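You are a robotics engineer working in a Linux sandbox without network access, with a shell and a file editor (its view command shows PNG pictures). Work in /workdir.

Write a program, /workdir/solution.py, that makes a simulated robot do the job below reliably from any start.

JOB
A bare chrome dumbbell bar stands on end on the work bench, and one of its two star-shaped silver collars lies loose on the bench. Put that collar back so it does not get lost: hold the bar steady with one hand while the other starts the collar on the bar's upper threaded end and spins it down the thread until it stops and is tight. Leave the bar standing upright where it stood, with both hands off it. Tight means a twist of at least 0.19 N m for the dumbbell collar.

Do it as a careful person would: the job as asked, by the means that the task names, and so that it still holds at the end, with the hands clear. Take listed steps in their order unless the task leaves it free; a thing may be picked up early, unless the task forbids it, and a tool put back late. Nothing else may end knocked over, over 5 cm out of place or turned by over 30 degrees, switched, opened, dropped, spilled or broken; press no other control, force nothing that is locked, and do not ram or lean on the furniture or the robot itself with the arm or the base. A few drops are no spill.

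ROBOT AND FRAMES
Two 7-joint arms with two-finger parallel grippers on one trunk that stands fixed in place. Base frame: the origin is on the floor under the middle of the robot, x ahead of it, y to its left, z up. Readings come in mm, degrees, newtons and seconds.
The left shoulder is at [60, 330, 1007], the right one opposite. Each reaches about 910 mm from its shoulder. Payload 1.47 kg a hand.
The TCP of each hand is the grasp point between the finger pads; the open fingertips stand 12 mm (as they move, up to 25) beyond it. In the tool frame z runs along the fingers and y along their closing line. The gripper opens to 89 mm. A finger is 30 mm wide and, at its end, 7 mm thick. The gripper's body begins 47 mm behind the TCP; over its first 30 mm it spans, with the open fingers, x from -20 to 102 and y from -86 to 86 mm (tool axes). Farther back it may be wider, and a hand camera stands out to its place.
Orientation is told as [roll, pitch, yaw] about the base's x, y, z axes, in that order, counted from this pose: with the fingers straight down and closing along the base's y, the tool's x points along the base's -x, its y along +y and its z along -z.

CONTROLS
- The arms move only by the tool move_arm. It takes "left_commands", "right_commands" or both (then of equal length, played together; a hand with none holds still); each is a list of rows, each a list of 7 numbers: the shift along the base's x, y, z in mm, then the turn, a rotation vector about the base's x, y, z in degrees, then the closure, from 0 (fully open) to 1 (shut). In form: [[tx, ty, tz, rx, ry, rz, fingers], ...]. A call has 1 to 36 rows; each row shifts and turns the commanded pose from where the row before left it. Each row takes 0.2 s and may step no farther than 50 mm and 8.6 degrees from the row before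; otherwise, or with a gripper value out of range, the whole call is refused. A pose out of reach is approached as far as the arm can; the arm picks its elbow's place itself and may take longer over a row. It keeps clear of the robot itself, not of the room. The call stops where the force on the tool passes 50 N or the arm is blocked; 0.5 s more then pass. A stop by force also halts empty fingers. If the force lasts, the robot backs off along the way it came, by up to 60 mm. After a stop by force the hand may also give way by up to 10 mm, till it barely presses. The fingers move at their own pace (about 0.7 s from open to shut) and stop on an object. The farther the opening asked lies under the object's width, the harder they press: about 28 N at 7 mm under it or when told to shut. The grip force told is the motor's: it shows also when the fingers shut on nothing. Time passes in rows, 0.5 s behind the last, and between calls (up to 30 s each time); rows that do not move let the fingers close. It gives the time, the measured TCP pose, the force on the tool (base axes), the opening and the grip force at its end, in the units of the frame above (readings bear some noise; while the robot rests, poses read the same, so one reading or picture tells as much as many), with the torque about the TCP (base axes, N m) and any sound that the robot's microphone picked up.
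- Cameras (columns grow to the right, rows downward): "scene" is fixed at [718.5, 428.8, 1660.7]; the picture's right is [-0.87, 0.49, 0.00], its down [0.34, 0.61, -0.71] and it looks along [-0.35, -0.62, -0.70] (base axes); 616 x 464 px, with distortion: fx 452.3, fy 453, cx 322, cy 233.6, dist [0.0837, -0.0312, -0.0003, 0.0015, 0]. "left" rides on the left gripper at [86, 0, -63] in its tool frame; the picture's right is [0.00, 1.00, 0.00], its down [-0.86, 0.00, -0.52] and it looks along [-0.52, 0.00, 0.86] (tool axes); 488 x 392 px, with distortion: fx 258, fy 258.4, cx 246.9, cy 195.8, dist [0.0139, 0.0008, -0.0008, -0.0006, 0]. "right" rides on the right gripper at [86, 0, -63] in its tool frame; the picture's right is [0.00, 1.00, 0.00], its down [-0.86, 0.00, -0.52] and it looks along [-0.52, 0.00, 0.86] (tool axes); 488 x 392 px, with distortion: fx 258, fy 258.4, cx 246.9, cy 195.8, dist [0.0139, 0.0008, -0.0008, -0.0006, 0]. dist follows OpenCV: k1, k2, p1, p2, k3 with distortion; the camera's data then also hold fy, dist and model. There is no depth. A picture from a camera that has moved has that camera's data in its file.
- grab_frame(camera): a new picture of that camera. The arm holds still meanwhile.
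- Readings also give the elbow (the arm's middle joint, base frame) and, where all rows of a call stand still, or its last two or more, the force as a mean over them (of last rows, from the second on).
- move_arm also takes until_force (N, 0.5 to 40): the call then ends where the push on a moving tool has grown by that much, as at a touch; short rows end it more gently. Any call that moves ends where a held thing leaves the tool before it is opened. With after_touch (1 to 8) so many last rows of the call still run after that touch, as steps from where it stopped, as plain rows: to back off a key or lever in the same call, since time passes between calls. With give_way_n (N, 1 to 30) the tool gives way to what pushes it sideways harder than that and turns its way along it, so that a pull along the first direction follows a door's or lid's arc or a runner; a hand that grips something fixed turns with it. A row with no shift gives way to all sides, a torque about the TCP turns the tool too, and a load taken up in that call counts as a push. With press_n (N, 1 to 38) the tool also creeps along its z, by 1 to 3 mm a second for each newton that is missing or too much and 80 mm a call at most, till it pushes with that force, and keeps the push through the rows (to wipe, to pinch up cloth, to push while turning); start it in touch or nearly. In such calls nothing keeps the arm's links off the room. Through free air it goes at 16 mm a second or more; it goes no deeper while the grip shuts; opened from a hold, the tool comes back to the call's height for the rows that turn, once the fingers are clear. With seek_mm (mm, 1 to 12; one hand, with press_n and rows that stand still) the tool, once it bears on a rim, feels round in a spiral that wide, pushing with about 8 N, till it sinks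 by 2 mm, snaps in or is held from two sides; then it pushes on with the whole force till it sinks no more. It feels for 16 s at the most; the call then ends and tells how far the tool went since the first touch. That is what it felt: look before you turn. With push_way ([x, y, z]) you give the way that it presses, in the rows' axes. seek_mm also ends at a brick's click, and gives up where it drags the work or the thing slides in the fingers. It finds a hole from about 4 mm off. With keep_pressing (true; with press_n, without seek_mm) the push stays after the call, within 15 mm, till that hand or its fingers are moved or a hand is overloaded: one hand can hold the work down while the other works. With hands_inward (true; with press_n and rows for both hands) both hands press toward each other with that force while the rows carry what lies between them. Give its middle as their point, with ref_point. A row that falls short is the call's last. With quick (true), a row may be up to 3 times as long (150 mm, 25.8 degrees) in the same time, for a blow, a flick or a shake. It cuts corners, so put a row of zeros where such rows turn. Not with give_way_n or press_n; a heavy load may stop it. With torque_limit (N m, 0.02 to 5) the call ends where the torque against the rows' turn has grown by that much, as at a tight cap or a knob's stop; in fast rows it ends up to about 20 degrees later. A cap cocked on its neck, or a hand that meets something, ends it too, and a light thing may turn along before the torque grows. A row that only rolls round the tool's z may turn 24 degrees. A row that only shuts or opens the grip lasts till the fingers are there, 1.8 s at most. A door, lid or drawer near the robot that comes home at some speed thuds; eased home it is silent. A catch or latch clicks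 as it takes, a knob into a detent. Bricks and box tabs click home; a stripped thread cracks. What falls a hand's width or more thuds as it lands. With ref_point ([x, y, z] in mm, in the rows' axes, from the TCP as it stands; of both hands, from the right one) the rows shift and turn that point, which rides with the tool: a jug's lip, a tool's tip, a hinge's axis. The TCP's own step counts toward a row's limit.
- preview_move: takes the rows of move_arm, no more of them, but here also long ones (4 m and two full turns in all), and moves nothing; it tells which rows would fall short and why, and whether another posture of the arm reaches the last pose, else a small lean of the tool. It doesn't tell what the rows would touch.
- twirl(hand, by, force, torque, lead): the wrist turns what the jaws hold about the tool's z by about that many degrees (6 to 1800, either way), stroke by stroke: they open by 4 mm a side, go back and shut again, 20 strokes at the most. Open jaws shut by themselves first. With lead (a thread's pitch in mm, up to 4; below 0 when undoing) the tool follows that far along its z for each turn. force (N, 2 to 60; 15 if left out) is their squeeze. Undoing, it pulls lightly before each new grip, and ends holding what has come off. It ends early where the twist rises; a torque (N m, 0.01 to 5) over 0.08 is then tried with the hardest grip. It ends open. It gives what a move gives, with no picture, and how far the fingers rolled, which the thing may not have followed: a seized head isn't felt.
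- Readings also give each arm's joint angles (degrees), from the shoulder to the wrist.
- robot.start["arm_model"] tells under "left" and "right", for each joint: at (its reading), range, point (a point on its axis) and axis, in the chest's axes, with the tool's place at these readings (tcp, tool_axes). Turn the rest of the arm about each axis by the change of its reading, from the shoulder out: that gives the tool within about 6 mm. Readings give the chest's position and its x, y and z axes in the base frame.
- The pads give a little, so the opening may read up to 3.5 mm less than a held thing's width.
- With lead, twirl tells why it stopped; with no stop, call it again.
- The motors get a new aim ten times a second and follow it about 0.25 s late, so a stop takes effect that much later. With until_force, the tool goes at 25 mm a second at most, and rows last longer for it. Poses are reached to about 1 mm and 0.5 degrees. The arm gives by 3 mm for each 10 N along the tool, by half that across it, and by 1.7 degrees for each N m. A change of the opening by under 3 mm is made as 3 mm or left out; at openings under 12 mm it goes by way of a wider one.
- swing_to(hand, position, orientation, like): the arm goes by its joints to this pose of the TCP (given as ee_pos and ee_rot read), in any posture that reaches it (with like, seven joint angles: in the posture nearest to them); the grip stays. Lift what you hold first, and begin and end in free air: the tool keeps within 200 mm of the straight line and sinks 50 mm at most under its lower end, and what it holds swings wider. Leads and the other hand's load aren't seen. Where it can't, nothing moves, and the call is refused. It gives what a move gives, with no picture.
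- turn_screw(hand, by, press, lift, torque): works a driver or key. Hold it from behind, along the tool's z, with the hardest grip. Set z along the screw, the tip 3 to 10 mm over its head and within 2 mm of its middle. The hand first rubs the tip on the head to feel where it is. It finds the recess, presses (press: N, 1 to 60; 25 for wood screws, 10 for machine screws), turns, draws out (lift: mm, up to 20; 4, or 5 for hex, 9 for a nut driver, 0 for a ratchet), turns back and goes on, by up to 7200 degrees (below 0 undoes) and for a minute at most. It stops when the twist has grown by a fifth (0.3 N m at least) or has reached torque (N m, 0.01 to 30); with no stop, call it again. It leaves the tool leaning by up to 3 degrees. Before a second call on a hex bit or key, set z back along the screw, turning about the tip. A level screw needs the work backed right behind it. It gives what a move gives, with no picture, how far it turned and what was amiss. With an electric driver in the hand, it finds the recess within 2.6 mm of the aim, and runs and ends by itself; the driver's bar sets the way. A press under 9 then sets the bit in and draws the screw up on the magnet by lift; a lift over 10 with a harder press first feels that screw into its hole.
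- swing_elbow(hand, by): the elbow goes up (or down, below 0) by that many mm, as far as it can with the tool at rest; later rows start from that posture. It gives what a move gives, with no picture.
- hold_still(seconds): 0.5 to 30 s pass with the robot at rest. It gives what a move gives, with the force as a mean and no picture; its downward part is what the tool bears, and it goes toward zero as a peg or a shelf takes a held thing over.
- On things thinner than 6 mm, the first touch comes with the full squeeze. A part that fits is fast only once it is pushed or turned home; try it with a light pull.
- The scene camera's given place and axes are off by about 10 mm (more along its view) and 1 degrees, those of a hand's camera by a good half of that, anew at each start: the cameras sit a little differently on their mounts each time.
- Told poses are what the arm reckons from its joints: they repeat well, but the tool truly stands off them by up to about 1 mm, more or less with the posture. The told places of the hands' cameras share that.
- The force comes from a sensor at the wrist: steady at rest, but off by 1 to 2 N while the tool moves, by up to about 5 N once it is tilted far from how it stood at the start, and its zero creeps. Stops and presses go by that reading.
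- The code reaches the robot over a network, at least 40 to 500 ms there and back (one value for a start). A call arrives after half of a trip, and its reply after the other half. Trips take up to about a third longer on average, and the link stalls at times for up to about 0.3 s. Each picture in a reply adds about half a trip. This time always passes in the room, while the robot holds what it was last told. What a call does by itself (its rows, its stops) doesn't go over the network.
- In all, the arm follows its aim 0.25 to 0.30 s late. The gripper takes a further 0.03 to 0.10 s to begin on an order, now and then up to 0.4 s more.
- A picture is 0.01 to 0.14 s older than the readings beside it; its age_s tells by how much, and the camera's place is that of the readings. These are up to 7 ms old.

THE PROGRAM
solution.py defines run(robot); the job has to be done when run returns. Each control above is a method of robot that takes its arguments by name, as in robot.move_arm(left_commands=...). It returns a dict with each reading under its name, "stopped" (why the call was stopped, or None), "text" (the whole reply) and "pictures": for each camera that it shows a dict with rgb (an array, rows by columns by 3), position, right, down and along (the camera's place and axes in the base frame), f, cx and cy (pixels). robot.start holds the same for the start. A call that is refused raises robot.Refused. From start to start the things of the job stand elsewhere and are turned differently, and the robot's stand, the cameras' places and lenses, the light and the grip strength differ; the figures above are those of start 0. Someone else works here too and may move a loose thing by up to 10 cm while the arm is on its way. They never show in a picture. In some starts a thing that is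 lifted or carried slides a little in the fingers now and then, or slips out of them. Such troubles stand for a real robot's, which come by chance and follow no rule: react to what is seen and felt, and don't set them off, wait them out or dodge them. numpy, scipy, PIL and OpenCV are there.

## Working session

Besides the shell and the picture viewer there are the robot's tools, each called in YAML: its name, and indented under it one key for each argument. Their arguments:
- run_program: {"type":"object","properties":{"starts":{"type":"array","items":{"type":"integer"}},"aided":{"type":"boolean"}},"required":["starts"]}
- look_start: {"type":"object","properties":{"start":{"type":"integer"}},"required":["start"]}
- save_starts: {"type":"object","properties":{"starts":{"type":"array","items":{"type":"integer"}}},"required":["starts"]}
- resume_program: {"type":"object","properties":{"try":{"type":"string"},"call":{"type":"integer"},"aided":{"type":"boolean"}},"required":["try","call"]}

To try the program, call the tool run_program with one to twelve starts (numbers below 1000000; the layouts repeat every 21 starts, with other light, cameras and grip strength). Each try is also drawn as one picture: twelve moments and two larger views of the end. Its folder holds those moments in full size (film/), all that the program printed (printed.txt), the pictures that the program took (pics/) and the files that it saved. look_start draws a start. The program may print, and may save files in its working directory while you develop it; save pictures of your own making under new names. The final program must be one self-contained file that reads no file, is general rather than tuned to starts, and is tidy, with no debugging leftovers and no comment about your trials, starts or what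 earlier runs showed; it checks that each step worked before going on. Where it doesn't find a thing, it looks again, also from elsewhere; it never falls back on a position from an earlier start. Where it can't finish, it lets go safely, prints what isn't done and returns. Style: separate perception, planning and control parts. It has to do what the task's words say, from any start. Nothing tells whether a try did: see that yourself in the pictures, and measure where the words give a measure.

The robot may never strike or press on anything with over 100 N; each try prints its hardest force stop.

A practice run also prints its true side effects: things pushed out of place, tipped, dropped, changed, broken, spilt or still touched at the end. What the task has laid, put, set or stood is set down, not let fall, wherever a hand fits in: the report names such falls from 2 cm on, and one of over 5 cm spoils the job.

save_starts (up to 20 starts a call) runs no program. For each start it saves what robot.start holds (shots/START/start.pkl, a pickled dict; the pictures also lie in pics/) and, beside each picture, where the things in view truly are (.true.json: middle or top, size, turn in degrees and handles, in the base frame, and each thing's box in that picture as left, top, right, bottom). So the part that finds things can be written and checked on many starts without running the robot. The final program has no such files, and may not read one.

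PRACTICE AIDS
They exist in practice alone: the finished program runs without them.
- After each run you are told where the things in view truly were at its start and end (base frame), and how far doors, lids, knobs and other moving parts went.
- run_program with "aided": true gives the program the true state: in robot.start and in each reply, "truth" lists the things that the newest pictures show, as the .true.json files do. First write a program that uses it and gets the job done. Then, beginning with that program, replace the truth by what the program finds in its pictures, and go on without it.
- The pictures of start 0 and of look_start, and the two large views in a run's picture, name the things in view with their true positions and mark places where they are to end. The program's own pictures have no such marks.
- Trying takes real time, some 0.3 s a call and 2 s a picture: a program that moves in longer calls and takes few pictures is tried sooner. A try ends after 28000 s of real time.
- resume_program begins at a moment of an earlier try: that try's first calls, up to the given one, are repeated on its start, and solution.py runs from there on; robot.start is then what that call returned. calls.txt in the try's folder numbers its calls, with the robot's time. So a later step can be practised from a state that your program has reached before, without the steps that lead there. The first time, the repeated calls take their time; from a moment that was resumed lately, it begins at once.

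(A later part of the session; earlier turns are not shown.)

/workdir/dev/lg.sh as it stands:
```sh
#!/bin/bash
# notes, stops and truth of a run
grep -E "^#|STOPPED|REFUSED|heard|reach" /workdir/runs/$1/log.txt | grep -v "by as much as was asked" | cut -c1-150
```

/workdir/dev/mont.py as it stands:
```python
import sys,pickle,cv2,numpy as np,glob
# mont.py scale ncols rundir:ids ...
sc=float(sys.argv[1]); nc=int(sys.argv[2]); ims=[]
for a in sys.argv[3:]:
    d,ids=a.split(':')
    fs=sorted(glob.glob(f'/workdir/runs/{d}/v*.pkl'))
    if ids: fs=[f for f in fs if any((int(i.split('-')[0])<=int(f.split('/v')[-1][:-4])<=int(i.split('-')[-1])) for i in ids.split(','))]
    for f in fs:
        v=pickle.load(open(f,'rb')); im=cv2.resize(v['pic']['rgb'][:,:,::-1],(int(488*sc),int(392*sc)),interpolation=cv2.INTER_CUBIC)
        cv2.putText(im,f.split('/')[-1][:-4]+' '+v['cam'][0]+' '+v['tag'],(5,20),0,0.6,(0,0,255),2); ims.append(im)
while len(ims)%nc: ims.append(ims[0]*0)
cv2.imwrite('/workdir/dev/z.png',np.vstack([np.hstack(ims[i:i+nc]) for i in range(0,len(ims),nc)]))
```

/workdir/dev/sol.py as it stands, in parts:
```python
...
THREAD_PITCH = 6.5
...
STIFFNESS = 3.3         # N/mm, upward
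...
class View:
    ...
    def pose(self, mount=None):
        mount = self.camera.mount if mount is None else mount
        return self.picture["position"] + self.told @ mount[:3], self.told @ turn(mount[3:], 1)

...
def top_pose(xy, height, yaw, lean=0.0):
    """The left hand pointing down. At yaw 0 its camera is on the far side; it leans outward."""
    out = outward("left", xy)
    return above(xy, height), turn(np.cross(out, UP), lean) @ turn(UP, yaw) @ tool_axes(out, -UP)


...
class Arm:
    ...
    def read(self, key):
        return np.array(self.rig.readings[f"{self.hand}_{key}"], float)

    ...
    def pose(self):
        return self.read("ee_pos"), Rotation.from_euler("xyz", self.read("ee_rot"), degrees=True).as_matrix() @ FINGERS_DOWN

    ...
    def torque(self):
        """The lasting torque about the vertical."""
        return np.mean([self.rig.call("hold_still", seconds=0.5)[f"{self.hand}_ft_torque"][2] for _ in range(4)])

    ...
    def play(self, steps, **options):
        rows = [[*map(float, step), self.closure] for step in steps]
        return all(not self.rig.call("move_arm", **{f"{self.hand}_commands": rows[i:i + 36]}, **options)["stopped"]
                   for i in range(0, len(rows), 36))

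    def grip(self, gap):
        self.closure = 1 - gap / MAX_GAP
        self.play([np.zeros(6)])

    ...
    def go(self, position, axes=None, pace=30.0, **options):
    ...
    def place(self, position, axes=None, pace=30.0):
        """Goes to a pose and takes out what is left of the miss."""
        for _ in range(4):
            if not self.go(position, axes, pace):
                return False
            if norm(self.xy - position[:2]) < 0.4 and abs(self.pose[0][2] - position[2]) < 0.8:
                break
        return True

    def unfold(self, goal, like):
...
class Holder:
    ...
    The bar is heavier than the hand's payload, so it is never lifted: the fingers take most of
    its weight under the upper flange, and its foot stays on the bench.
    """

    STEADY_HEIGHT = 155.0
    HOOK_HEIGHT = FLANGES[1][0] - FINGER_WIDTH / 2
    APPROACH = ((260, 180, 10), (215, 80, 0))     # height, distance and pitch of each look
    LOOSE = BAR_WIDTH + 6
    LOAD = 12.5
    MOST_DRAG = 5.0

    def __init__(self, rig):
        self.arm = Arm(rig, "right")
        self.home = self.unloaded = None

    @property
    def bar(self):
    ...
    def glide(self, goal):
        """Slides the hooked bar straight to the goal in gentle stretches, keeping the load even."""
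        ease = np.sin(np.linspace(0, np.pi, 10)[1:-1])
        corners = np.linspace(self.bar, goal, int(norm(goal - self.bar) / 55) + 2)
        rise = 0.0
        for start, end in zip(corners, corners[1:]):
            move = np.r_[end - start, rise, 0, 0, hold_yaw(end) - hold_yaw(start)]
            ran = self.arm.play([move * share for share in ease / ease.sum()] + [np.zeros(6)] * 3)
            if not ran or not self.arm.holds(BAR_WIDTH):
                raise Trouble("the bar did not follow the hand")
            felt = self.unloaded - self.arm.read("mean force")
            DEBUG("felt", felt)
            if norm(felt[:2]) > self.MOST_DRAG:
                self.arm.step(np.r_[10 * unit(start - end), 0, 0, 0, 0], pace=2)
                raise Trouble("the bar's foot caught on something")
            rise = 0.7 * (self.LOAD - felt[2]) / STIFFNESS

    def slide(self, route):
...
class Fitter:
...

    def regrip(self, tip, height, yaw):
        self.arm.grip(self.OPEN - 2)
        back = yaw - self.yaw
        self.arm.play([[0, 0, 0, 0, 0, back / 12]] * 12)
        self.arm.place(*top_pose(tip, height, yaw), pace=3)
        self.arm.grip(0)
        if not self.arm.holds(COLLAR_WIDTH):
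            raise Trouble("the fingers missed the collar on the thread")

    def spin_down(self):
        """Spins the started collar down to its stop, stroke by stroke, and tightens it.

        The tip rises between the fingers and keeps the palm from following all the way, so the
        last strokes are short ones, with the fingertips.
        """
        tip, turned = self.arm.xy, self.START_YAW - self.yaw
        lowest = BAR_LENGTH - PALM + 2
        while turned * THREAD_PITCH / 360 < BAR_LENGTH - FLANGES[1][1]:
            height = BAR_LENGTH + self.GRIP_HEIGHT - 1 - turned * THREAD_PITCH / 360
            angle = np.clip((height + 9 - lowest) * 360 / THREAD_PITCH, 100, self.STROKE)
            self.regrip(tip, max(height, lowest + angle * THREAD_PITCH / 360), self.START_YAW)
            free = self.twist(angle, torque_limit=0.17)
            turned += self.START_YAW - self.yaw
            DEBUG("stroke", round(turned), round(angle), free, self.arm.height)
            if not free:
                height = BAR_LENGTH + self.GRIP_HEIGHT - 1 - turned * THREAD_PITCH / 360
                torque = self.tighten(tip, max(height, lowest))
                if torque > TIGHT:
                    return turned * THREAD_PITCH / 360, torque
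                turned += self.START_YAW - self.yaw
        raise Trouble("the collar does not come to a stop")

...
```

```bash
cd /workdir; dev/lg.sh 018_start5; grep -E "move_" runs/018_start5/log.txt | sed -E 's/F=\[[^]]*\] T=\[[^]]*\] //; s/g=[0-9.]+ //' | cut -c1-130 | head -100; python dev/mont.py 0.7 5 018_start5:6-30
```

```text
# fit 124 [ 609.7 -226.9] 0.5
# star [714. 100.] 0.533 0.148
# fit 124 [ 606.9 -227.7] 0.61
# fit 124 [ 606.6 -227.6] 0.58
# star [718. 100.] 0.725 0.094
# spots [718. 100.] [ 607.2 -228.1] [610.6 182.5] [689.6 352. ] 64.0 128.0
# star [720. 100.] 0.711 0.0
# fit 64 [719.9 100.1] 0.91
# star [690. 352.] 0.687 0.222
# spots [690. 352.] [ 607.2 -228. ] [615.4 201.8] [690. 352.] 68.0 128.0
# route [array([615.4, 201.8])]
# felt [-0.3  0.4 14.2]
# felt [-0.3  1.3  9.9]
# felt [-0.2  0.8 11.9]
# felt [-0.4  1.4 11.7]
# felt [-0.2  1.4 10.5]
# felt [ 0.1  0.6 11.8]
# felt [-0.3  1.2 11.1]
# felt [-0.5  1.7 10.6]
# fit 48 [614.9 197.7] 0.85
# fit 48 [614.7 197.8] 0.71
# fit 48 [615.3 196.8] 0.63
# fit 48 [615.3 197.4] 0.7
# tip [array([615.1, 197.2]), array([615. , 197.6])]
# star [690. 352.] 0.735 0.0
# fit 64 [689.5 350.8] 0.91
# touch True [ 614.8  197.6 1140.4]
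# pull 10.43
# stroke 356 260 True 375.4000000000001
# stroke 616 260 True 369.9000000000001
# stroke 876 260 True 364.5999999999999
# stroke 1136 260 True 360.70000000000005
# stroke 1396 260 True 355.5999999999999
# stroke 1656 260 True 351.5
# stroke 1916 260 True 346.5
# stroke 2176 260 True 341.5999999999999
# stroke 2436 260 True 337.4000000000001
# stroke 2696 260 True 333.0
# stroke 2956 260 True 327.79999999999995
# stroke 3216 260 True 322.20000000000005
# stroke 3476 260 True 318.5
# stroke 3736 260 True 315.0
# stroke 3996 260 True 315.0
# stroke 4154 158 True 315.4000000000001
# stroke 4254 100 True 314.4000000000001
    STOPPED stopped in row 9 (left hand): the torque grew by the amount asked; the commanded pose is n
# stroke 4307 100 False 316.0
# torque 0.32
# route [array([ 607.5, -228.1])]
# felt [ 0.  -1.1 12. ]
# felt [ 0.2 -1.6 12.2]
# felt [ 0.1 -1.2 12.4]
# felt [ 0.1 -1.4 13.4]
# felt [ 0.4 -0.9 13.5]
# felt [-0.2 -0.6 14.7]
# felt [ 0.3 -0.7 14.3]
# felt [ 0.2 -1.  13.8]
# fit 124 [ 602.7 -230.3] 0.54
1 move_ 24  t=5.5 l p=[460.6, 358.0, 1323.8] gap=88.8 q=[1, -33, -18, 109, 36, 70, -26]
2 move_ 1  t=6.5 l p=[461.0, 357.8, 1324.1] gap=88.8 q=[1, -34, -18, 109, 36, 69, -26]
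4 move_ 7  t=9.1 l p=[439.0, 189.3, 1219.4] gap=88.8 q=[-21, -53, 27, 133, 32, 50, 38]
6 move_ 14  t=13.2 l p=[516.2, 151.5, 1321.1] gap=88.8 q=[13, -14, -3, 90, 28, 73, -66]
8 move_ 9  t=16.3 l p=[460.5, 358.2, 1323.5] gap=88.8 q=[-3, -32, -15, 109, 39, 71, -27]
9 move_ 27  t=22.6 r p=[445.8, -387.8, 1323.2] gap=88.8 q=[15, -41, -26, 113, 20, 62, -15]
10 move_ 1  t=23.5 r p=[446.5, -387.2, 1323.2] gap=88.8 q=[16, -41, -26, 113, 20, 62, -15]
12 move_ 8  t=26.3 r p=[448.9, -199.2, 1213.6] gap=88.8 q=[-16, -51, 28, 134, 16, 44, 52]
14 move_ 14  t=30.5 r p=[512.8, -164.9, 1324.5] gap=88.8 q=[24, -16, -8, 89, 14, 72, -55]
16 move_ 10  t=40.5 r p=[536.9, -392.5, 1230.1] gap=88.8 q=[9, 0, -48, 104, 76, 102, -106]
17 move_ 1  t=41.5 r p=[536.4, -390.9, 1229.6] gap=88.8 q=[9, -1, -47, 105, 76, 100, -106]
18 move_ 7  t=43.6 r p=[536.7, -392.2, 1020.4] gap=88.8 q=[6, 17, -48, 120, 81, 104, -135]
20 move_ 4  t=46.0 r p=[575.3, -300.9, 975.4] gap=88.8 q=[9, 24, -38, 123, 96, 103, -143]
22 move_ 6  t=48.5 r p=[606.2, -227.5, 974.1] gap=88.8 q=[16, 24, -34, 123, 104, 96, -142]
23 move_ 1  t=49.8 r p=[606.4, -227.3, 974.2] gap=32.8 q=[16, 24, -34, 123, 105, 96, -142]
24 move_ 6  t=51.8 r p=[606.7, -226.9, 915.3] gap=32.8 q=[13, 33, -31, 122, 107, 99, -148]
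25 move_ 1  t=53.0 r p=[607.5, -228.1, 915.3] gap=23.5 q=[13, 33, -31, 121, 107, 99, -148]
26 move_ 14  t=56.5 l p=[597.4, 171.7, 1178.3] gap=88.8 q=[15, 29, 3, 42, -2, 110, 91]
27 move_ 1  t=57.5 l p=[597.0, 172.9, 1180.9] gap=88.8 q=[15, 29, 3, 40, -2, 110, 91]
28 move_ 1  t=58.4 l p=[597.1, 172.8, 1180.7] gap=88.8 q=[15, 29, 3, 40, -2, 110, 91]
29 move_ 1  t=59.4 l p=[597.1, 171.6, 1179.7] gap=88.8 q=[15, 28, 3, 43, -2, 109, 91]
31 move_ 7  t=62.3 l p=[589.3, 145.5, 1180.3] gap=88.8 q=[14, 30, 11, 40, -6, 110, 42]
32 move_ 11  t=65.3 l p=[717.8, 100.2, 908.9] gap=88.8 q=[16, 56, 8, 43, -7, 82, 43]
34 move_ 3  t=68.0 l p=[719.9, 100.2, 820.7] gap=88.8 q=[14, 58, 11, 53, -10, 70, 44]
36 move_ 1  t=70.3 l p=[720.2, 100.1, 820.3] gap=73.9 q=[14, 58, 11, 53, -10, 70, 44]
37 move_ 1  t=71.3 l p=[719.3, 99.4, 805.9] gap=73.9 q=[14, 59, 11, 55, -10, 67, 44]
38 move_ 6 {'until_force': 6} t=73.2 l p=[720.2, 100.3, 782.1] gap=73.9 q=[14, 60, 10, 56, -10, 64, 44]
39 move_ 1  t=74.2 l p=[720.1, 100.3, 781.9] gap=73.9 q=[14, 60, 10, 56, -10, 64, 44]
40 move_ 1  t=75.9 l p=[720.2, 100.2, 782.0] gap=59.6 q=[14, 60, 10, 56, -10, 64, 44]
41 move_ 2  t=77.0 l p=[719.4, 100.7, 797.6] gap=59.6 q=[14, 59, 11, 56, -10, 66, 44]
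42 move_ 11  t=80.1 l p=[690.6, 351.2, 797.9] gap=59.6 q=[-8, 42, 9, 85, -7, 53, 23]
44 move_ 1  t=82.3 l p=[690.1, 351.8, 798.5] gap=59.6 q=[-9, 42, 9, 85, -7, 53, 23]
45 move_ 20 {'until_force': 3} t=86.8 l p=[690.2, 351.5, 782.1] gap=59.6 q=[-8, 44, 8, 86, -7, 51, 23]
46 move_ 1  t=87.9 l p=[690.2, 351.5, 782.0] gap=73.9 q=[-8, 44, 8, 86, -7, 51, 23]
47 move_ 1  t=89.0 l p=[690.6, 351.2, 807.6] gap=73.9 q=[-8, 41, 8, 85, -7, 54, 23]
48 move_ 1  t=90.2 l p=[690.6, 351.1, 807.4] gap=88.8 q=[-8, 41, 8, 85, -7, 54, 23]
49 move_ 1  t=91.3 l p=[690.1, 351.2, 829.9] gap=88.8 q=[-8, 39, 9, 84, -6, 56, 22]
50 move_ 12  t=94.5 l p=[619.6, 348.6, 1180.6] gap=88.8 q=[-6, 29, 9, 41, -5, 110, 21]
51 move_ 10  t=97.4 l p=[616.9, 378.1, 1178.7] gap=88.8 q=[-4, 28, -3, 43, 1, 109, 89]
53 move_ 1  t=99.4 r p=[607.2, -228.0, 915.3] gap=31.1 q=[13, 33, -31, 121, 107, 99, -148]
54 move_ 8  t=101.8 r p=[606.7, -228.3, 989.6] gap=31.1 q=[15, 22, -32, 123, 104, 94, -141]
56 move_ 15 {'until_force': 2.5} t=105.7 r p=[606.8, -228.1, 993.9] gap=31.1 q=[15, 21, -32, 123, 103, 94, -140]
57 move_ 1  t=106.8 r p=[607.0, -228.2, 994.1] gap=23.5 q=[15, 21, -32, 123, 103, 94, -140]
59 move_ 3  t=109.4 r p=[606.7, -228.2, 994.1] gap=23.5 q=[15, 21, -32, 123, 103, 94, -140]
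61 move_ 11  t=113.5 r p=[607.9, -174.8, 994.0] gap=23.5 q=[18, 21, -29, 122, 105, 90, -140]
62 move_ 11  t=116.5 r p=[609.4, -121.5, 994.1] gap=23.5 q=[22, 21, -26, 121, 108, 86, -140]
63 move_ 11  t=119.5 r p=[610.4, -67.1, 994.2] gap=23.5 q=[25, 22, -22, 119, 111, 82, -140]
64 move_ 11  t=122.4 r p=[611.5, -14.5, 994.0] gap=23.5 q=[28, 24, -19, 115, 114, 78, -139]
65 move_ 11  t=125.4 r p=[612.9, 39.3, 994.0] gap=23.5 q=[33, 27, -18, 111, 118, 75, -138]
66 move_ 11  t=128.3 r p=[614.1, 93.3, 994.0] gap=23.5 q=[36, 30, -15, 105, 121, 70, -138]
67 move_ 11  t=131.3 r p=[615.1, 146.0, 993.7] gap=23.5 q=[39, 34, -13, 98, 124, 65, -137]
68 move_ 11  t=134.2 r p=[616.2, 199.4, 993.8] gap=23.5 q=[42, 39, -11, 90, 127, 59, -137]
70 move_ 3  t=136.8 r p=[616.4, 199.9, 993.8] gap=23.5 q=[42, 39, -11, 90, 127, 58, -136]
72 move_ 2  t=139.2 r p=[616.4, 200.1, 993.8] gap=23.5 q=[42, 39, -11, 90, 127, 58, -137]
74 move_ 1  t=141.5 r p=[616.8, 200.7, 993.4] gap=29.1 q=[42, 40, -10, 90, 127, 59, -137]
75 move_ 2  t=142.7 r p=[616.6, 201.1, 990.6] gap=29.1 q=[41, 40, -10, 90, 128, 59, -137]
77 move_ 8  t=146.2 r p=[616.7, 200.6, 915.0] gap=29.1 q=[41, 48, -10, 88, 131, 64, -143]
78 move_ 1  t=147.5 r p=[617.1, 200.6, 915.2] gap=23.2 q=[41, 48, -10, 88, 131, 64, -143]
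79 move_ 1  t=148.4 l p=[617.0, 378.0, 1178.6] gap=88.8 q=[-4, 28, -3, 43, 1, 109, 89]
80 move_ 6  t=150.7 l p=[605.8, 203.4, 1179.5] gap=88.8 q=[14, 29, -2, 41, 1, 110, 129]
81 move_ 1  t=151.6 l p=[605.8, 203.6, 1179.8] gap=88.8 q=[14, 29, -2, 41, 1, 110, 130]
82 move_ 2  t=152.9 l p=[626.3, 182.5, 1162.2] gap=88.8 q=[15, 39, -2, 28, 1, 113, 131]
84 move_ 12  t=156.4 l p=[626.2, 182.8, 1161.9] gap=88.8 q=[12, 41, 9, 25, -6, 115, 41]
85 move_ 1  t=157.6 l p=[598.5, 191.5, 1161.5] gap=88.8 q=[8, 24, 10, 53, -4, 103, 44]
87 move_ 12  t=161.1 l p=[599.0, 191.3, 1162.0] gap=88.8 q=[1, 24, 21, 53, -9, 104, -46]
88 move_ 1  t=162.1 l p=[608.0, 217.9, 1162.3] gap=88.8 q=[0, 25, 20, 52, -9, 104, -47]
90 move_ 12  t=165.6 l p=[608.1, 218.1, 1162.6] gap=88.8 q=[-9, 28, 36, 51, -16, 105, -132]
91 move_ 1  t=166.7 l p=[634.0, 211.0, 1162.2] gap=88.8 q=[6, 43, 28, 22, -21, 117, -136]
93 move_ 18  t=171.6 l p=[633.9, 210.0, 1161.0] gap=88.8 q=[13, 41, -3, 25, 2, 114, -1]
94 move_ 1  t=172.7 l p=[634.2, 210.4, 1160.8] gap=88.8 q=[13, 41, -3, 25, 2, 114, -1]
95 move_ 2  t=173.9 l p=[608.8, 215.1, 1180.8] gap=88.8 q=[12, 30, 0, 39, 0, 111, 0]
96 move_ 7  t=176.0 l p=[619.7, 349.8, 1180.3] gap=88.8 q=[3, 30, -10, 40, 6, 110, 38]
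97 move_ 10  t=178.8 l p=[690.5, 351.9, 910.0] gap=88.8 q=[5, 35, -9, 78, 5, 67, 37]
99 move_ 4  t=181.0 l p=[689.1, 351.9, 819.7] gap=88.8 q=[4, 40, -8, 85, 7, 55, 36]
101 move_ 1  t=182.5 l p=[689.5, 351.5, 819.9] gap=73.9 q=[4, 40, -9, 85, 7, 56, 36]
102 move_ 1  t=183.5 l p=[689.5, 351.3, 806.9] gap=73.9 q=[4, 41, -8, 85, 7, 54, 36]
103 move_ 7 {'until_force': 6} t=185.6 l p=[689.1, 350.0, 780.7] gap=73.9 q=[4, 44, -8, 86, 7, 51, 36]
104 move_ 1  t=186.6 l p=[689.8, 351.7, 782.0] gap=73.9 q=[4, 44, -8, 86, 7, 51, 36]
105 move_ 1  t=187.5 l p=[690.2, 350.2, 781.6] gap=73.9 q=[4, 44, -8, 86, 7, 51, 36]
106 move_ 1  t=188.5 l p=[688.7, 351.0, 782.7] gap=73.9 q=[4, 43, -8, 86, 7, 51, 36]
107 move_ 1  t=189.6 l p=[690.0, 350.1, 782.0] gap=73.9 q=[5, 44, -8, 85, 7, 51, 37]
108 move_ 1  t=191.5 l p=[690.0, 351.2, 781.8] gap=59.9 q=[5, 44, -8, 85, 7, 52, 36]
109 move_ 1  t=192.7 l p=[690.0, 351.2, 781.7] gap=73.9 q=[5, 44, -8, 85, 7, 52, 36]
110 move_ 1  t=193.6 l p=[688.9, 351.0, 805.5] gap=73.9 q=[5, 42, -9, 85, 6, 54, 36]
111 move_ 1  t=194.6 l p=[690.0, 350.8, 806.8] gap=73.9 q=[5, 42, -9, 85, 6, 54, 36]
112 move_ 12  t=197.7 l p=[689.8, 350.7, 805.8] gap=73.9 q=[17, 44, -25, 85, 21, 55, 118]
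113 move_ 6 {'until_force': 6} t=199.7 l p=[690.1, 351.0, 781.8] gap=73.9 q=[17, 46, -24, 86, 22, 52, 118]
114 move_ 1  t=200.6 l p=[690.2, 351.1, 781.8] gap=73.9 q=[16, 46, -24, 85, 22, 53, 118]
115 move_ 1  t=202.5 l p=[689.9, 351.3, 781.4] gap=59.9 q=[16, 47, -24, 84, 22, 54, 118]
116 move_ 10  t=206.1 l p=[620.3, 350.1, 1159.6] gap=59.9 q=[16, 26, -30, 52, 13, 104, 123]
117 move_ 4  t=208.4 l p=[614.4, 197.8, 1161.5] gap=59.9 q=[26, 30, -24, 45, 12, 106, 125]
118 move_ 1  t=209.4 l p=[615.5, 196.7, 1160.0] gap=59.9 q=[26, 30, -24, 46, 12, 106, 124]
119 move_ 1  t=210.3 l p=[615.3, 197.7, 1159.4] gap=59.9 q=[26, 30, -24, 46, 12, 106, 125]
121 move_ 26 {'until_force': 4} t=216.4 l p=[614.8, 197.6, 1140.4] gap=59.9 q=[28, 26, -24, 55, 10, 100, 125]
122 move_ 12  t=219.6 l p=[615.1, 198.1, 1138.9] gap=59.9 q=[20, 25, -10, 56, 4, 99, 32]
123 move_ 3  t=221.0 l p=[615.7, 197.8, 1138.7] gap=59.9 q=[20, 25, -10, 55, 4, 100, 32]
125 move_ 3  t=223.5 l p=[615.4, 197.7, 1138.7] gap=59.9 q=[20, 25, -10, 56, 4, 100, 32]
126 move_ 1  t=224.7 l p=[614.4, 197.5, 1139.6] gap=72.0 q=[20, 25, -10, 56, 4, 100, 32]
127 move_ 12  t=227.8 l p=[614.6, 197.7, 1139.4] gap=72.0 q=[27, 26, -22, 55, 10, 100, 125]
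128 move_ 1  t=228.8 l p=[615.9, 198.1, 1139.6] gap=72.0 q=[27, 26, -22, 55, 10, 101, 125]
```

View /workdir/runs/018_start5/film.png

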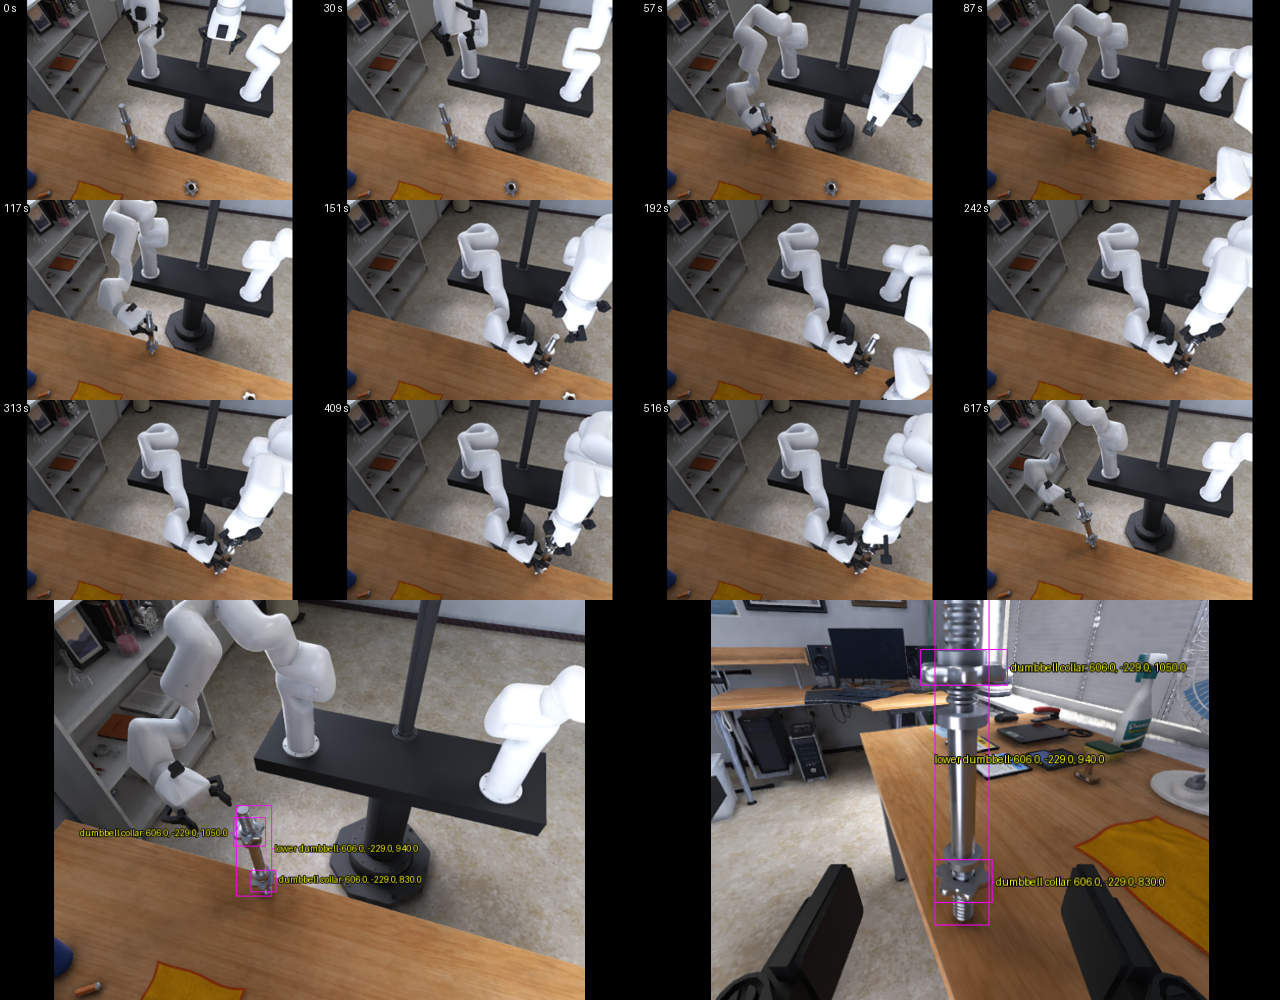

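View /workdir/dev/z.png

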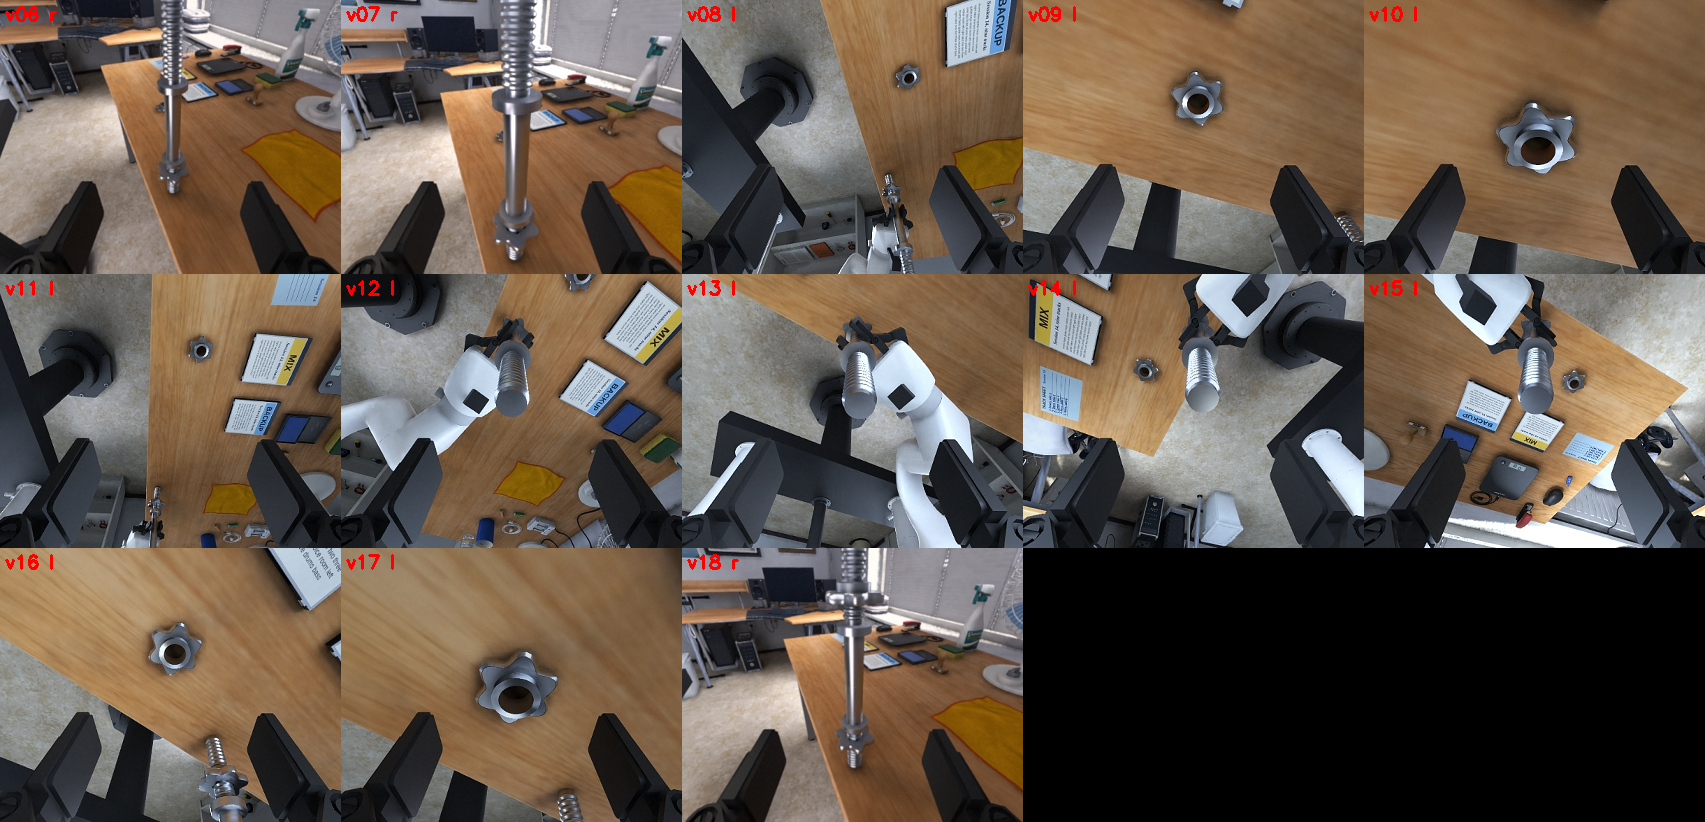

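```bash
cd /workdir; python - <<'E'
s=open('dev/sol.py').read()
def rep(a,b):
    global s
    assert s.count(a)==1,(s.count(a),a); s=s.replace(a,b)
rep('''        for _ in range(4):
            if not self.go(position, axes, pace):
                return False
            if norm(self.xy - position[:2]) < 0.4 and abs(self.pose[0][2] - position[2]) < 0.8:
                break
        return True
''','''        for _ in range(3):
            if not self.go(position, axes, pace) or norm(self.pose[0] - position) < 0.8:
                break
''')
rep('''        self.arm.place(*top_pose(tip, height, yaw), pace=3)
        self.arm.grip(0)
        if not''','''        self.arm.place(*top_pose(tip, height, self.START_YAW), pace=3)

    def shut(self):
        self.arm.grip(0)
        if not''')
rep('''    def regrip(self, tip, height, yaw):
        self.arm.grip(self.OPEN - 2)
        back = yaw - self.yaw
        self.arm.play([[0, 0, 0, 0, 0, back / 12]] * 12)
''','''    def wind_back(self, tip, height):
        self.arm.grip(self.OPEN - 2)
        self.arm.play([[0, 0, 0, 0, 0, (self.START_YAW - self.yaw) / 12]] * 12)
''')
rep('''            self.regrip(tip, max(height, lowest + angle * THREAD_PITCH / 360), self.START_YAW)
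''','''            self.wind_back(tip, max(height, lowest + angle * THREAD_PITCH / 360))
            self.shut()
''')
rep('''        self.arm.grip(self.OPEN - 2)
        slack = self.arm.torque()
        self.regrip(tip, height, self.START_YAW)
''','''        self.wind_back(tip, height)
        slack = self.arm.torque()
        self.shut()
''')
rep("LOAD = 12.5","LOAD = 12.0")
rep("        rise = 0.0\n","        rise = drift = 0.0\n")
rep('''            rise = 0.7 * (self.LOAD - felt[2]) / STIFFNESS
''','''            sag = (self.LOAD - felt[2]) / STIFFNESS
            drift += 0.25 * sag
            rise = 0.5 * sag + drift
''')
open('dev/sol.py','w').write(s)
E
grep -h -m2 STOPPED runs/018_start5/log.txt; grep -A3 "^122 \|^121 " runs/018_start5/calls.txt | cut -c1-600 | head
```

```text
    STOPPED stopped in row 19 (left hand): the force on the tool changed by as much as was asked; the 
    STOPPED stopped in row 10 (right hand): the force on the tool changed by as much as was asked; the
121 216.4 s move_arm
122 219.6 s move_arm
123 221.0 s move_arm
124 222.2 s hold_still
125 223.5 s move_arm
```

run_program:
  starts: [0,2,3,6,9,19]
  aided: true

```text
start 0: the program ran to its end; ended at 644 s after 346 calls; force stops 0; side effects: none; picture: runs/019_start0/film.png
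truly, at the start (base frame, mm): lower dumbbell middle [540.0, -277.0, 940.0], turned -178.0 degrees
truly, at the end (base frame, mm): lower dumbbell middle [540.0, -279.0, 940.0], turned 178.0 degrees; dumbbell collar middle [540.0, -279.0, 1050.0], turned -26.0 degrees; dumbbell collar middle [540.0, -279.0, 830.0], turned 178.0 degrees
truly, parts that move: backup disc case lid turns from 0 (shut) to 170 (open) degrees: -0 at the start, -0 to -0 on the way, -0 at the end; mix disc case lid turns from 0 (shut) to 170 (open) degrees: -0 at the start, -0 to -0 on the way, -0 at the end; kitchen scale tare button slides from 0 (shut) to 2 (open) mm: -0 at the start, -0 to -0 on the way, -0 at the end
The collar went 78 mm down the thread and holds against 0.36 N m.
The bar stands 3 mm from where it stood.

start 2: the program ran to its end; ended at 526 s after 326 calls; force stops 0; side effects: dumbbell low collar a tipped; picture: runs/019_start2/film.png
truly, at the start (base frame, mm): lower dumbbell middle [716.0, -126.0, 940.0], turned 161.0 degrees
truly, at the end (base frame, mm): lower dumbbell middle [712.0, -129.0, 940.0], turned 163.0 degrees; dumbbell collar middle [712.0, -129.0, 830.0], turned 163.0 degrees; duster middle [944.0, -335.0, 761.0], its own corners [[833.0, -455.0, 761.0], [1049.0, -449.0, 763.0], [1046.0, -231.0, 764.0], [831.0, -235.0, 762.0]], 100% lying open
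truly, parts that move: backup disc case lid turns from 0 (shut) to 170 (open) degrees: -0 at the start, -0 to -0 on the way, -0 at the end; mix disc case lid turns from 0 (shut) to 170 (open) degrees: -0 at the start, -0 to -0 on the way, -0 at the end; kitchen scale tare button slides from 0 (shut) to 2 (open) mm: -0 at the start, -0 to -0 on the way, -0 at the end
Not done: screwing the collar on tight (the collar could not be started on the thread).
The bar stands 5 mm from where it stood.

start 3: the program ran to its end; ended at 721 s after 331 calls; force stops 0; side effects: none; picture: runs/019_start3/film.png
truly, at the start (base frame, mm): lower dumbbell middle [555.0, -6.0, 940.0], turned 88.0 degrees
truly, at the end (base frame, mm): lower dumbbell middle [554.0, -9.0, 940.0], turned 69.0 degrees; dumbbell collar middle [554.0, -9.0, 1050.0], turned -31.0 degrees; dumbbell collar middle [553.0, -9.0, 830.0], turned 69.0 degrees
truly, parts that move: backup disc case lid turns from 0 (shut) to 170 (open) degrees: -0 at the start, -0 to -0 on the way, -0 at the end; mix disc case lid turns from 0 (shut) to 170 (open) degrees: -0 at the start, -0 to -0 on the way, -0 at the end; kitchen scale tare button slides from 0 (shut) to 2 (open) mm: -0 at the start, -0 to -0 on the way, -0 at the end
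The collar went 78 mm down the thread and holds against 0.25 N m.
The bar stands 3 mm from where it stood.

start 6: the program ran to its end; ended at 600 s after 311 calls; force stops 0; side effects: none; picture: runs/019_start6/film.png
truly, at the start (base frame, mm): lower dumbbell middle [551.0, -168.0, 940.0], turned -119.0 degrees
truly, at the end (base frame, mm): lower dumbbell middle [551.0, -168.0, 940.0], turned -139.0 degrees; dumbbell collar middle [551.0, -168.0, 1050.0], turned -39.0 degrees; dumbbell collar middle [551.0, -168.0, 830.0], turned -139.0 degrees; duster middle [894.0, -285.0, 761.0], its own corners [[783.0, -405.0, 761.0], [999.0, -399.0, 763.0], [996.0, -181.0, 764.0], [781.0, -185.0, 762.0]], 100% lying open
truly, parts that move: backup disc case lid turns from 0 (shut) to 170 (open) degrees: -0 at the start, -0 to -0 on the way, -0 at the end; mix disc case lid turns from 0 (shut) to 170 (open) degrees: -0 at the start, -0 to -0 on the way, -0 at the end; kitchen scale tare button slides from 0 (shut) to 2 (open) mm: -0 at the start, -0 to -0 on the way, -0 at the end
The collar went 78 mm down the thread and holds against 0.28 N m.
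The bar stands 2 mm from where it stood.

start 9: the program ran to its end; ended at 621 s after 325 calls; force stops 0; side effects: none; picture: runs/019_start9/film.png
truly, at the start (base frame, mm): lower dumbbell middle [912.0, -58.0, 940.0], turned -11.0 degrees
truly, at the end (base frame, mm): lower dumbbell middle [909.0, -60.0, 940.0], turned -11.0 degrees; dumbbell collar middle [909.0, -60.0, 1050.0], turned -57.0 degrees; dumbbell collar middle [909.0, -60.0, 830.0], turned -11.0 degrees; duster middle [944.0, -285.0, 761.0], its own corners [[833.0, -405.0, 761.0], [1049.0, -399.0, 763.0], [1046.0, -181.0, 764.0], [831.0, -185.0, 762.0]], 100% lying open; rubber stamp middle [1050.0, 0.0, 799.0], turned -90.0 degrees; backup disc case lid middle [880.0, 160.0, 770.0], turned to -0.0 degrees (shut 0.0, open 170.0); backup disc case middle [886.0, 160.0, 764.0], turned -90.0 degrees; desk fan vanes middle [1193.0, -170.0, 1025.0], turned to -0.0 degrees (shut 0.0, open 180.0); desk fan speed dial middle [1165.0, -170.0, 807.0], turned to 0.0 degrees (shut 0.0, open 120.0); ink pad middle [1065.0, 130.0, 768.0], turned -90.0 degrees; rechargeable cell middle [929.0, -511.0, 767.0], turned -55.0 degrees
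truly, parts that move: backup disc case lid turns from 0 (shut) to 170 (open) degrees: -0 at the start, -0 to -0 on the way, -0 at the end; desk fan vanes turns from 0 (shut) to 180 (open) degrees: -0 at the start, -0 to -0 on the way, -0 at the end; desk fan speed dial turns from 0 (shut) to 120 (open) degrees: 0 at the start, 0 to 0 on the way, 0 at the end; spray bottle trigger turns from 0 (shut) to 20 (open) degrees: -0 at the start, -0 to -0 on the way, -0 at the end; kitchen scale tare button slides from 0 (shut) to 2 (open) mm: -0 at the start, -0 to -0 on the way, -0 at the end; mix disc case lid turns from 0 (shut) to 170 (open) degrees: -0 at the start, -0 to -0 on the way, -0 at the end
The collar went 78 mm down the thread and holds against 0.29 N m.
The bar stands 5 mm from where it stood.

start 19: the program ran to its end; ended at 587 s after 312 calls; force stops 0; side effects: none; picture: runs/019_start19/film.png
truly, at the start (base frame, mm): lower dumbbell middle [554.0, 69.0, 940.0], turned 155.0 degrees
truly, at the end (base frame, mm): lower dumbbell middle [553.0, 66.0, 940.0], turned 156.0 degrees; dumbbell collar middle [553.0, 66.0, 1050.0], turned -12.0 degrees; dumbbell collar middle [553.0, 66.0, 830.0], turned 156.0 degrees; duster middle [894.0, -235.0, 761.0], its own corners [[783.0, -355.0, 761.0], [999.0, -349.0, 763.0], [996.0, -131.0, 764.0], [781.0, -135.0, 762.0]], 100% lying open
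truly, parts that move: backup disc case lid turns from 0 (shut) to 170 (open) degrees: -0 at the start, -0 to -0 on the way, -0 at the end; mix disc case lid turns from 0 (shut) to 170 (open) degrees: -0 at the start, -0 to -0 on the way, -0 at the end; kitchen scale tare button slides from 0 (shut) to 2 (open) mm: -0 at the start, -0 to -0 on the way, -0 at the end
The collar went 78 mm down the thread and holds against 0.36 N m.
The bar stands 4 mm from where it stood.
```

```bash
cd /workdir; ls; ls dev; cat dev/stub.py dev/lg.sh dev/rec.py; wc dev/sol.py
```

```text
dev
pics
runs
shots
solution.py
start0
__pycache__
aided017.py
camu.py
ctl.py
data.py
f1.py
hleft.png
hright.png
k2.py
k3.py
k4.py
kin.py
lg.sh
lib.py
m1.py
mont.py
rec.py
sc0.png
sc1.png
sol.py
stub.py
t1.py
t2.py
t3.py
t4.py
t5.py
t6.py
t7.py
t8.py
t9.py
vis.py
z.png
z2.png
import sys
sys.path.insert(0,'/workdir/dev')
import importlib, sol
from rec import Rec
def run(robot):
    rb=Rec(robot)
    sol.DEBUG=lambda *a: print('#',*a,file=rb.log,flush=True)
    sol.run(rb)
#!/bin/bash
# notes, stops and truth of a run
grep -E "^#|STOPPED|REFUSED|heard|reach" /workdir/runs/$1/log.txt | grep -v "by as much as was asked" | cut -c1-150
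import pickle, numpy as np
np.set_printoptions(precision=1,suppress=True,linewidth=200)
class Rec:
    """proxy that logs calls and saves pictures"""
    def __init__(s,robot,verbose=False):
        s._r=robot; s.start=robot.start; s.Refused=robot.Refused; s.last=robot.start; s.n=0; s.k=0; s.verbose=verbose
        s.tag=''; s.log=open('log.txt','w'); s.truth={}; s._t(robot.start)
        pickle.dump({k:v for k,v in robot.start.items()},open('start.pkl','wb'))
    def _t(s,r):
        for t in r.get('truth',[]):
            if t['name']=='lower dumbbell': s.truth['bar']=t
            elif t['name']=='dumbbell collar' and abs(t['centre'][2]-830)>3: s.truth['collar']=t
    def note(s,*a):
        print(*a); print('#',*a,file=s.log,flush=True)
    def __getattr__(s,name):
        f=getattr(s._r,name)
        def g(**k):
            try: r=f(**k)
            except s.Refused as e:
                print(s.n,name,'REFUSED',e,file=s.log,flush=True); raise
            s.n+=1; s._t(r)
            if name=='grab_frame':
                cam=k['camera']
                pickle.dump({'pic':r['pictures'][cam],'cam':cam,'tag':s.tag,'truth':dict(s.truth),'state':{a:b for a,b in s.last.items() if a not in('pictures','arm_model')}},open(f'v{s.k:02d}.pkl','wb'))
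                print(s.n,f'grab {cam} v{s.k:02d} {s.tag}',file=s.log,flush=True); s.k+=1
            elif 'left_ee_pos' in r:
                s.last=r
                hs=[h for h in('left','right') if h+'_commands' in k or k.get('hand')==h] or ['left','right']
                o={a:b for a,b in k.items() if not a.endswith('commands') and a not in('position','orientation','like','hand')}
                for h in hs:
                    print(s.n,name[:5],len(k.get(h+'_commands',[])),o or '',f"t={r['t']} {h[0]} p={r[h+'_ee_pos']} F={r.get(h+'_mean force',r[h+'_ft_force'])} T={r[h+'_ft_torque']} gap={r[h+'_finger_gap']} g={r[h+'_grasp_force']} q={[round(v) for v in r[h+'_joint angles']]}",file=s.log)
                if r.get('stopped'): print('    STOPPED',r['stopped'][:90],file=s.log)
                ex=[l[:160] for l in r['text'].split('\n') if l and not l.startswith(('left_','right_','t:','chest','left joints','right joints','stopped in'))]
                if ex: print('    ',ex,file=s.log)
                tr=[(a,b['centre'],b['yaw'],b['tilt']) for a,b in s.truth.items()]
                if tr!=s.__dict__.get('tr'): print('     truth',tr,file=s.log)
                s.tr=tr; s.log.flush()
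            return r
        return g
 1002  5025 43324 dev/sol.py
```

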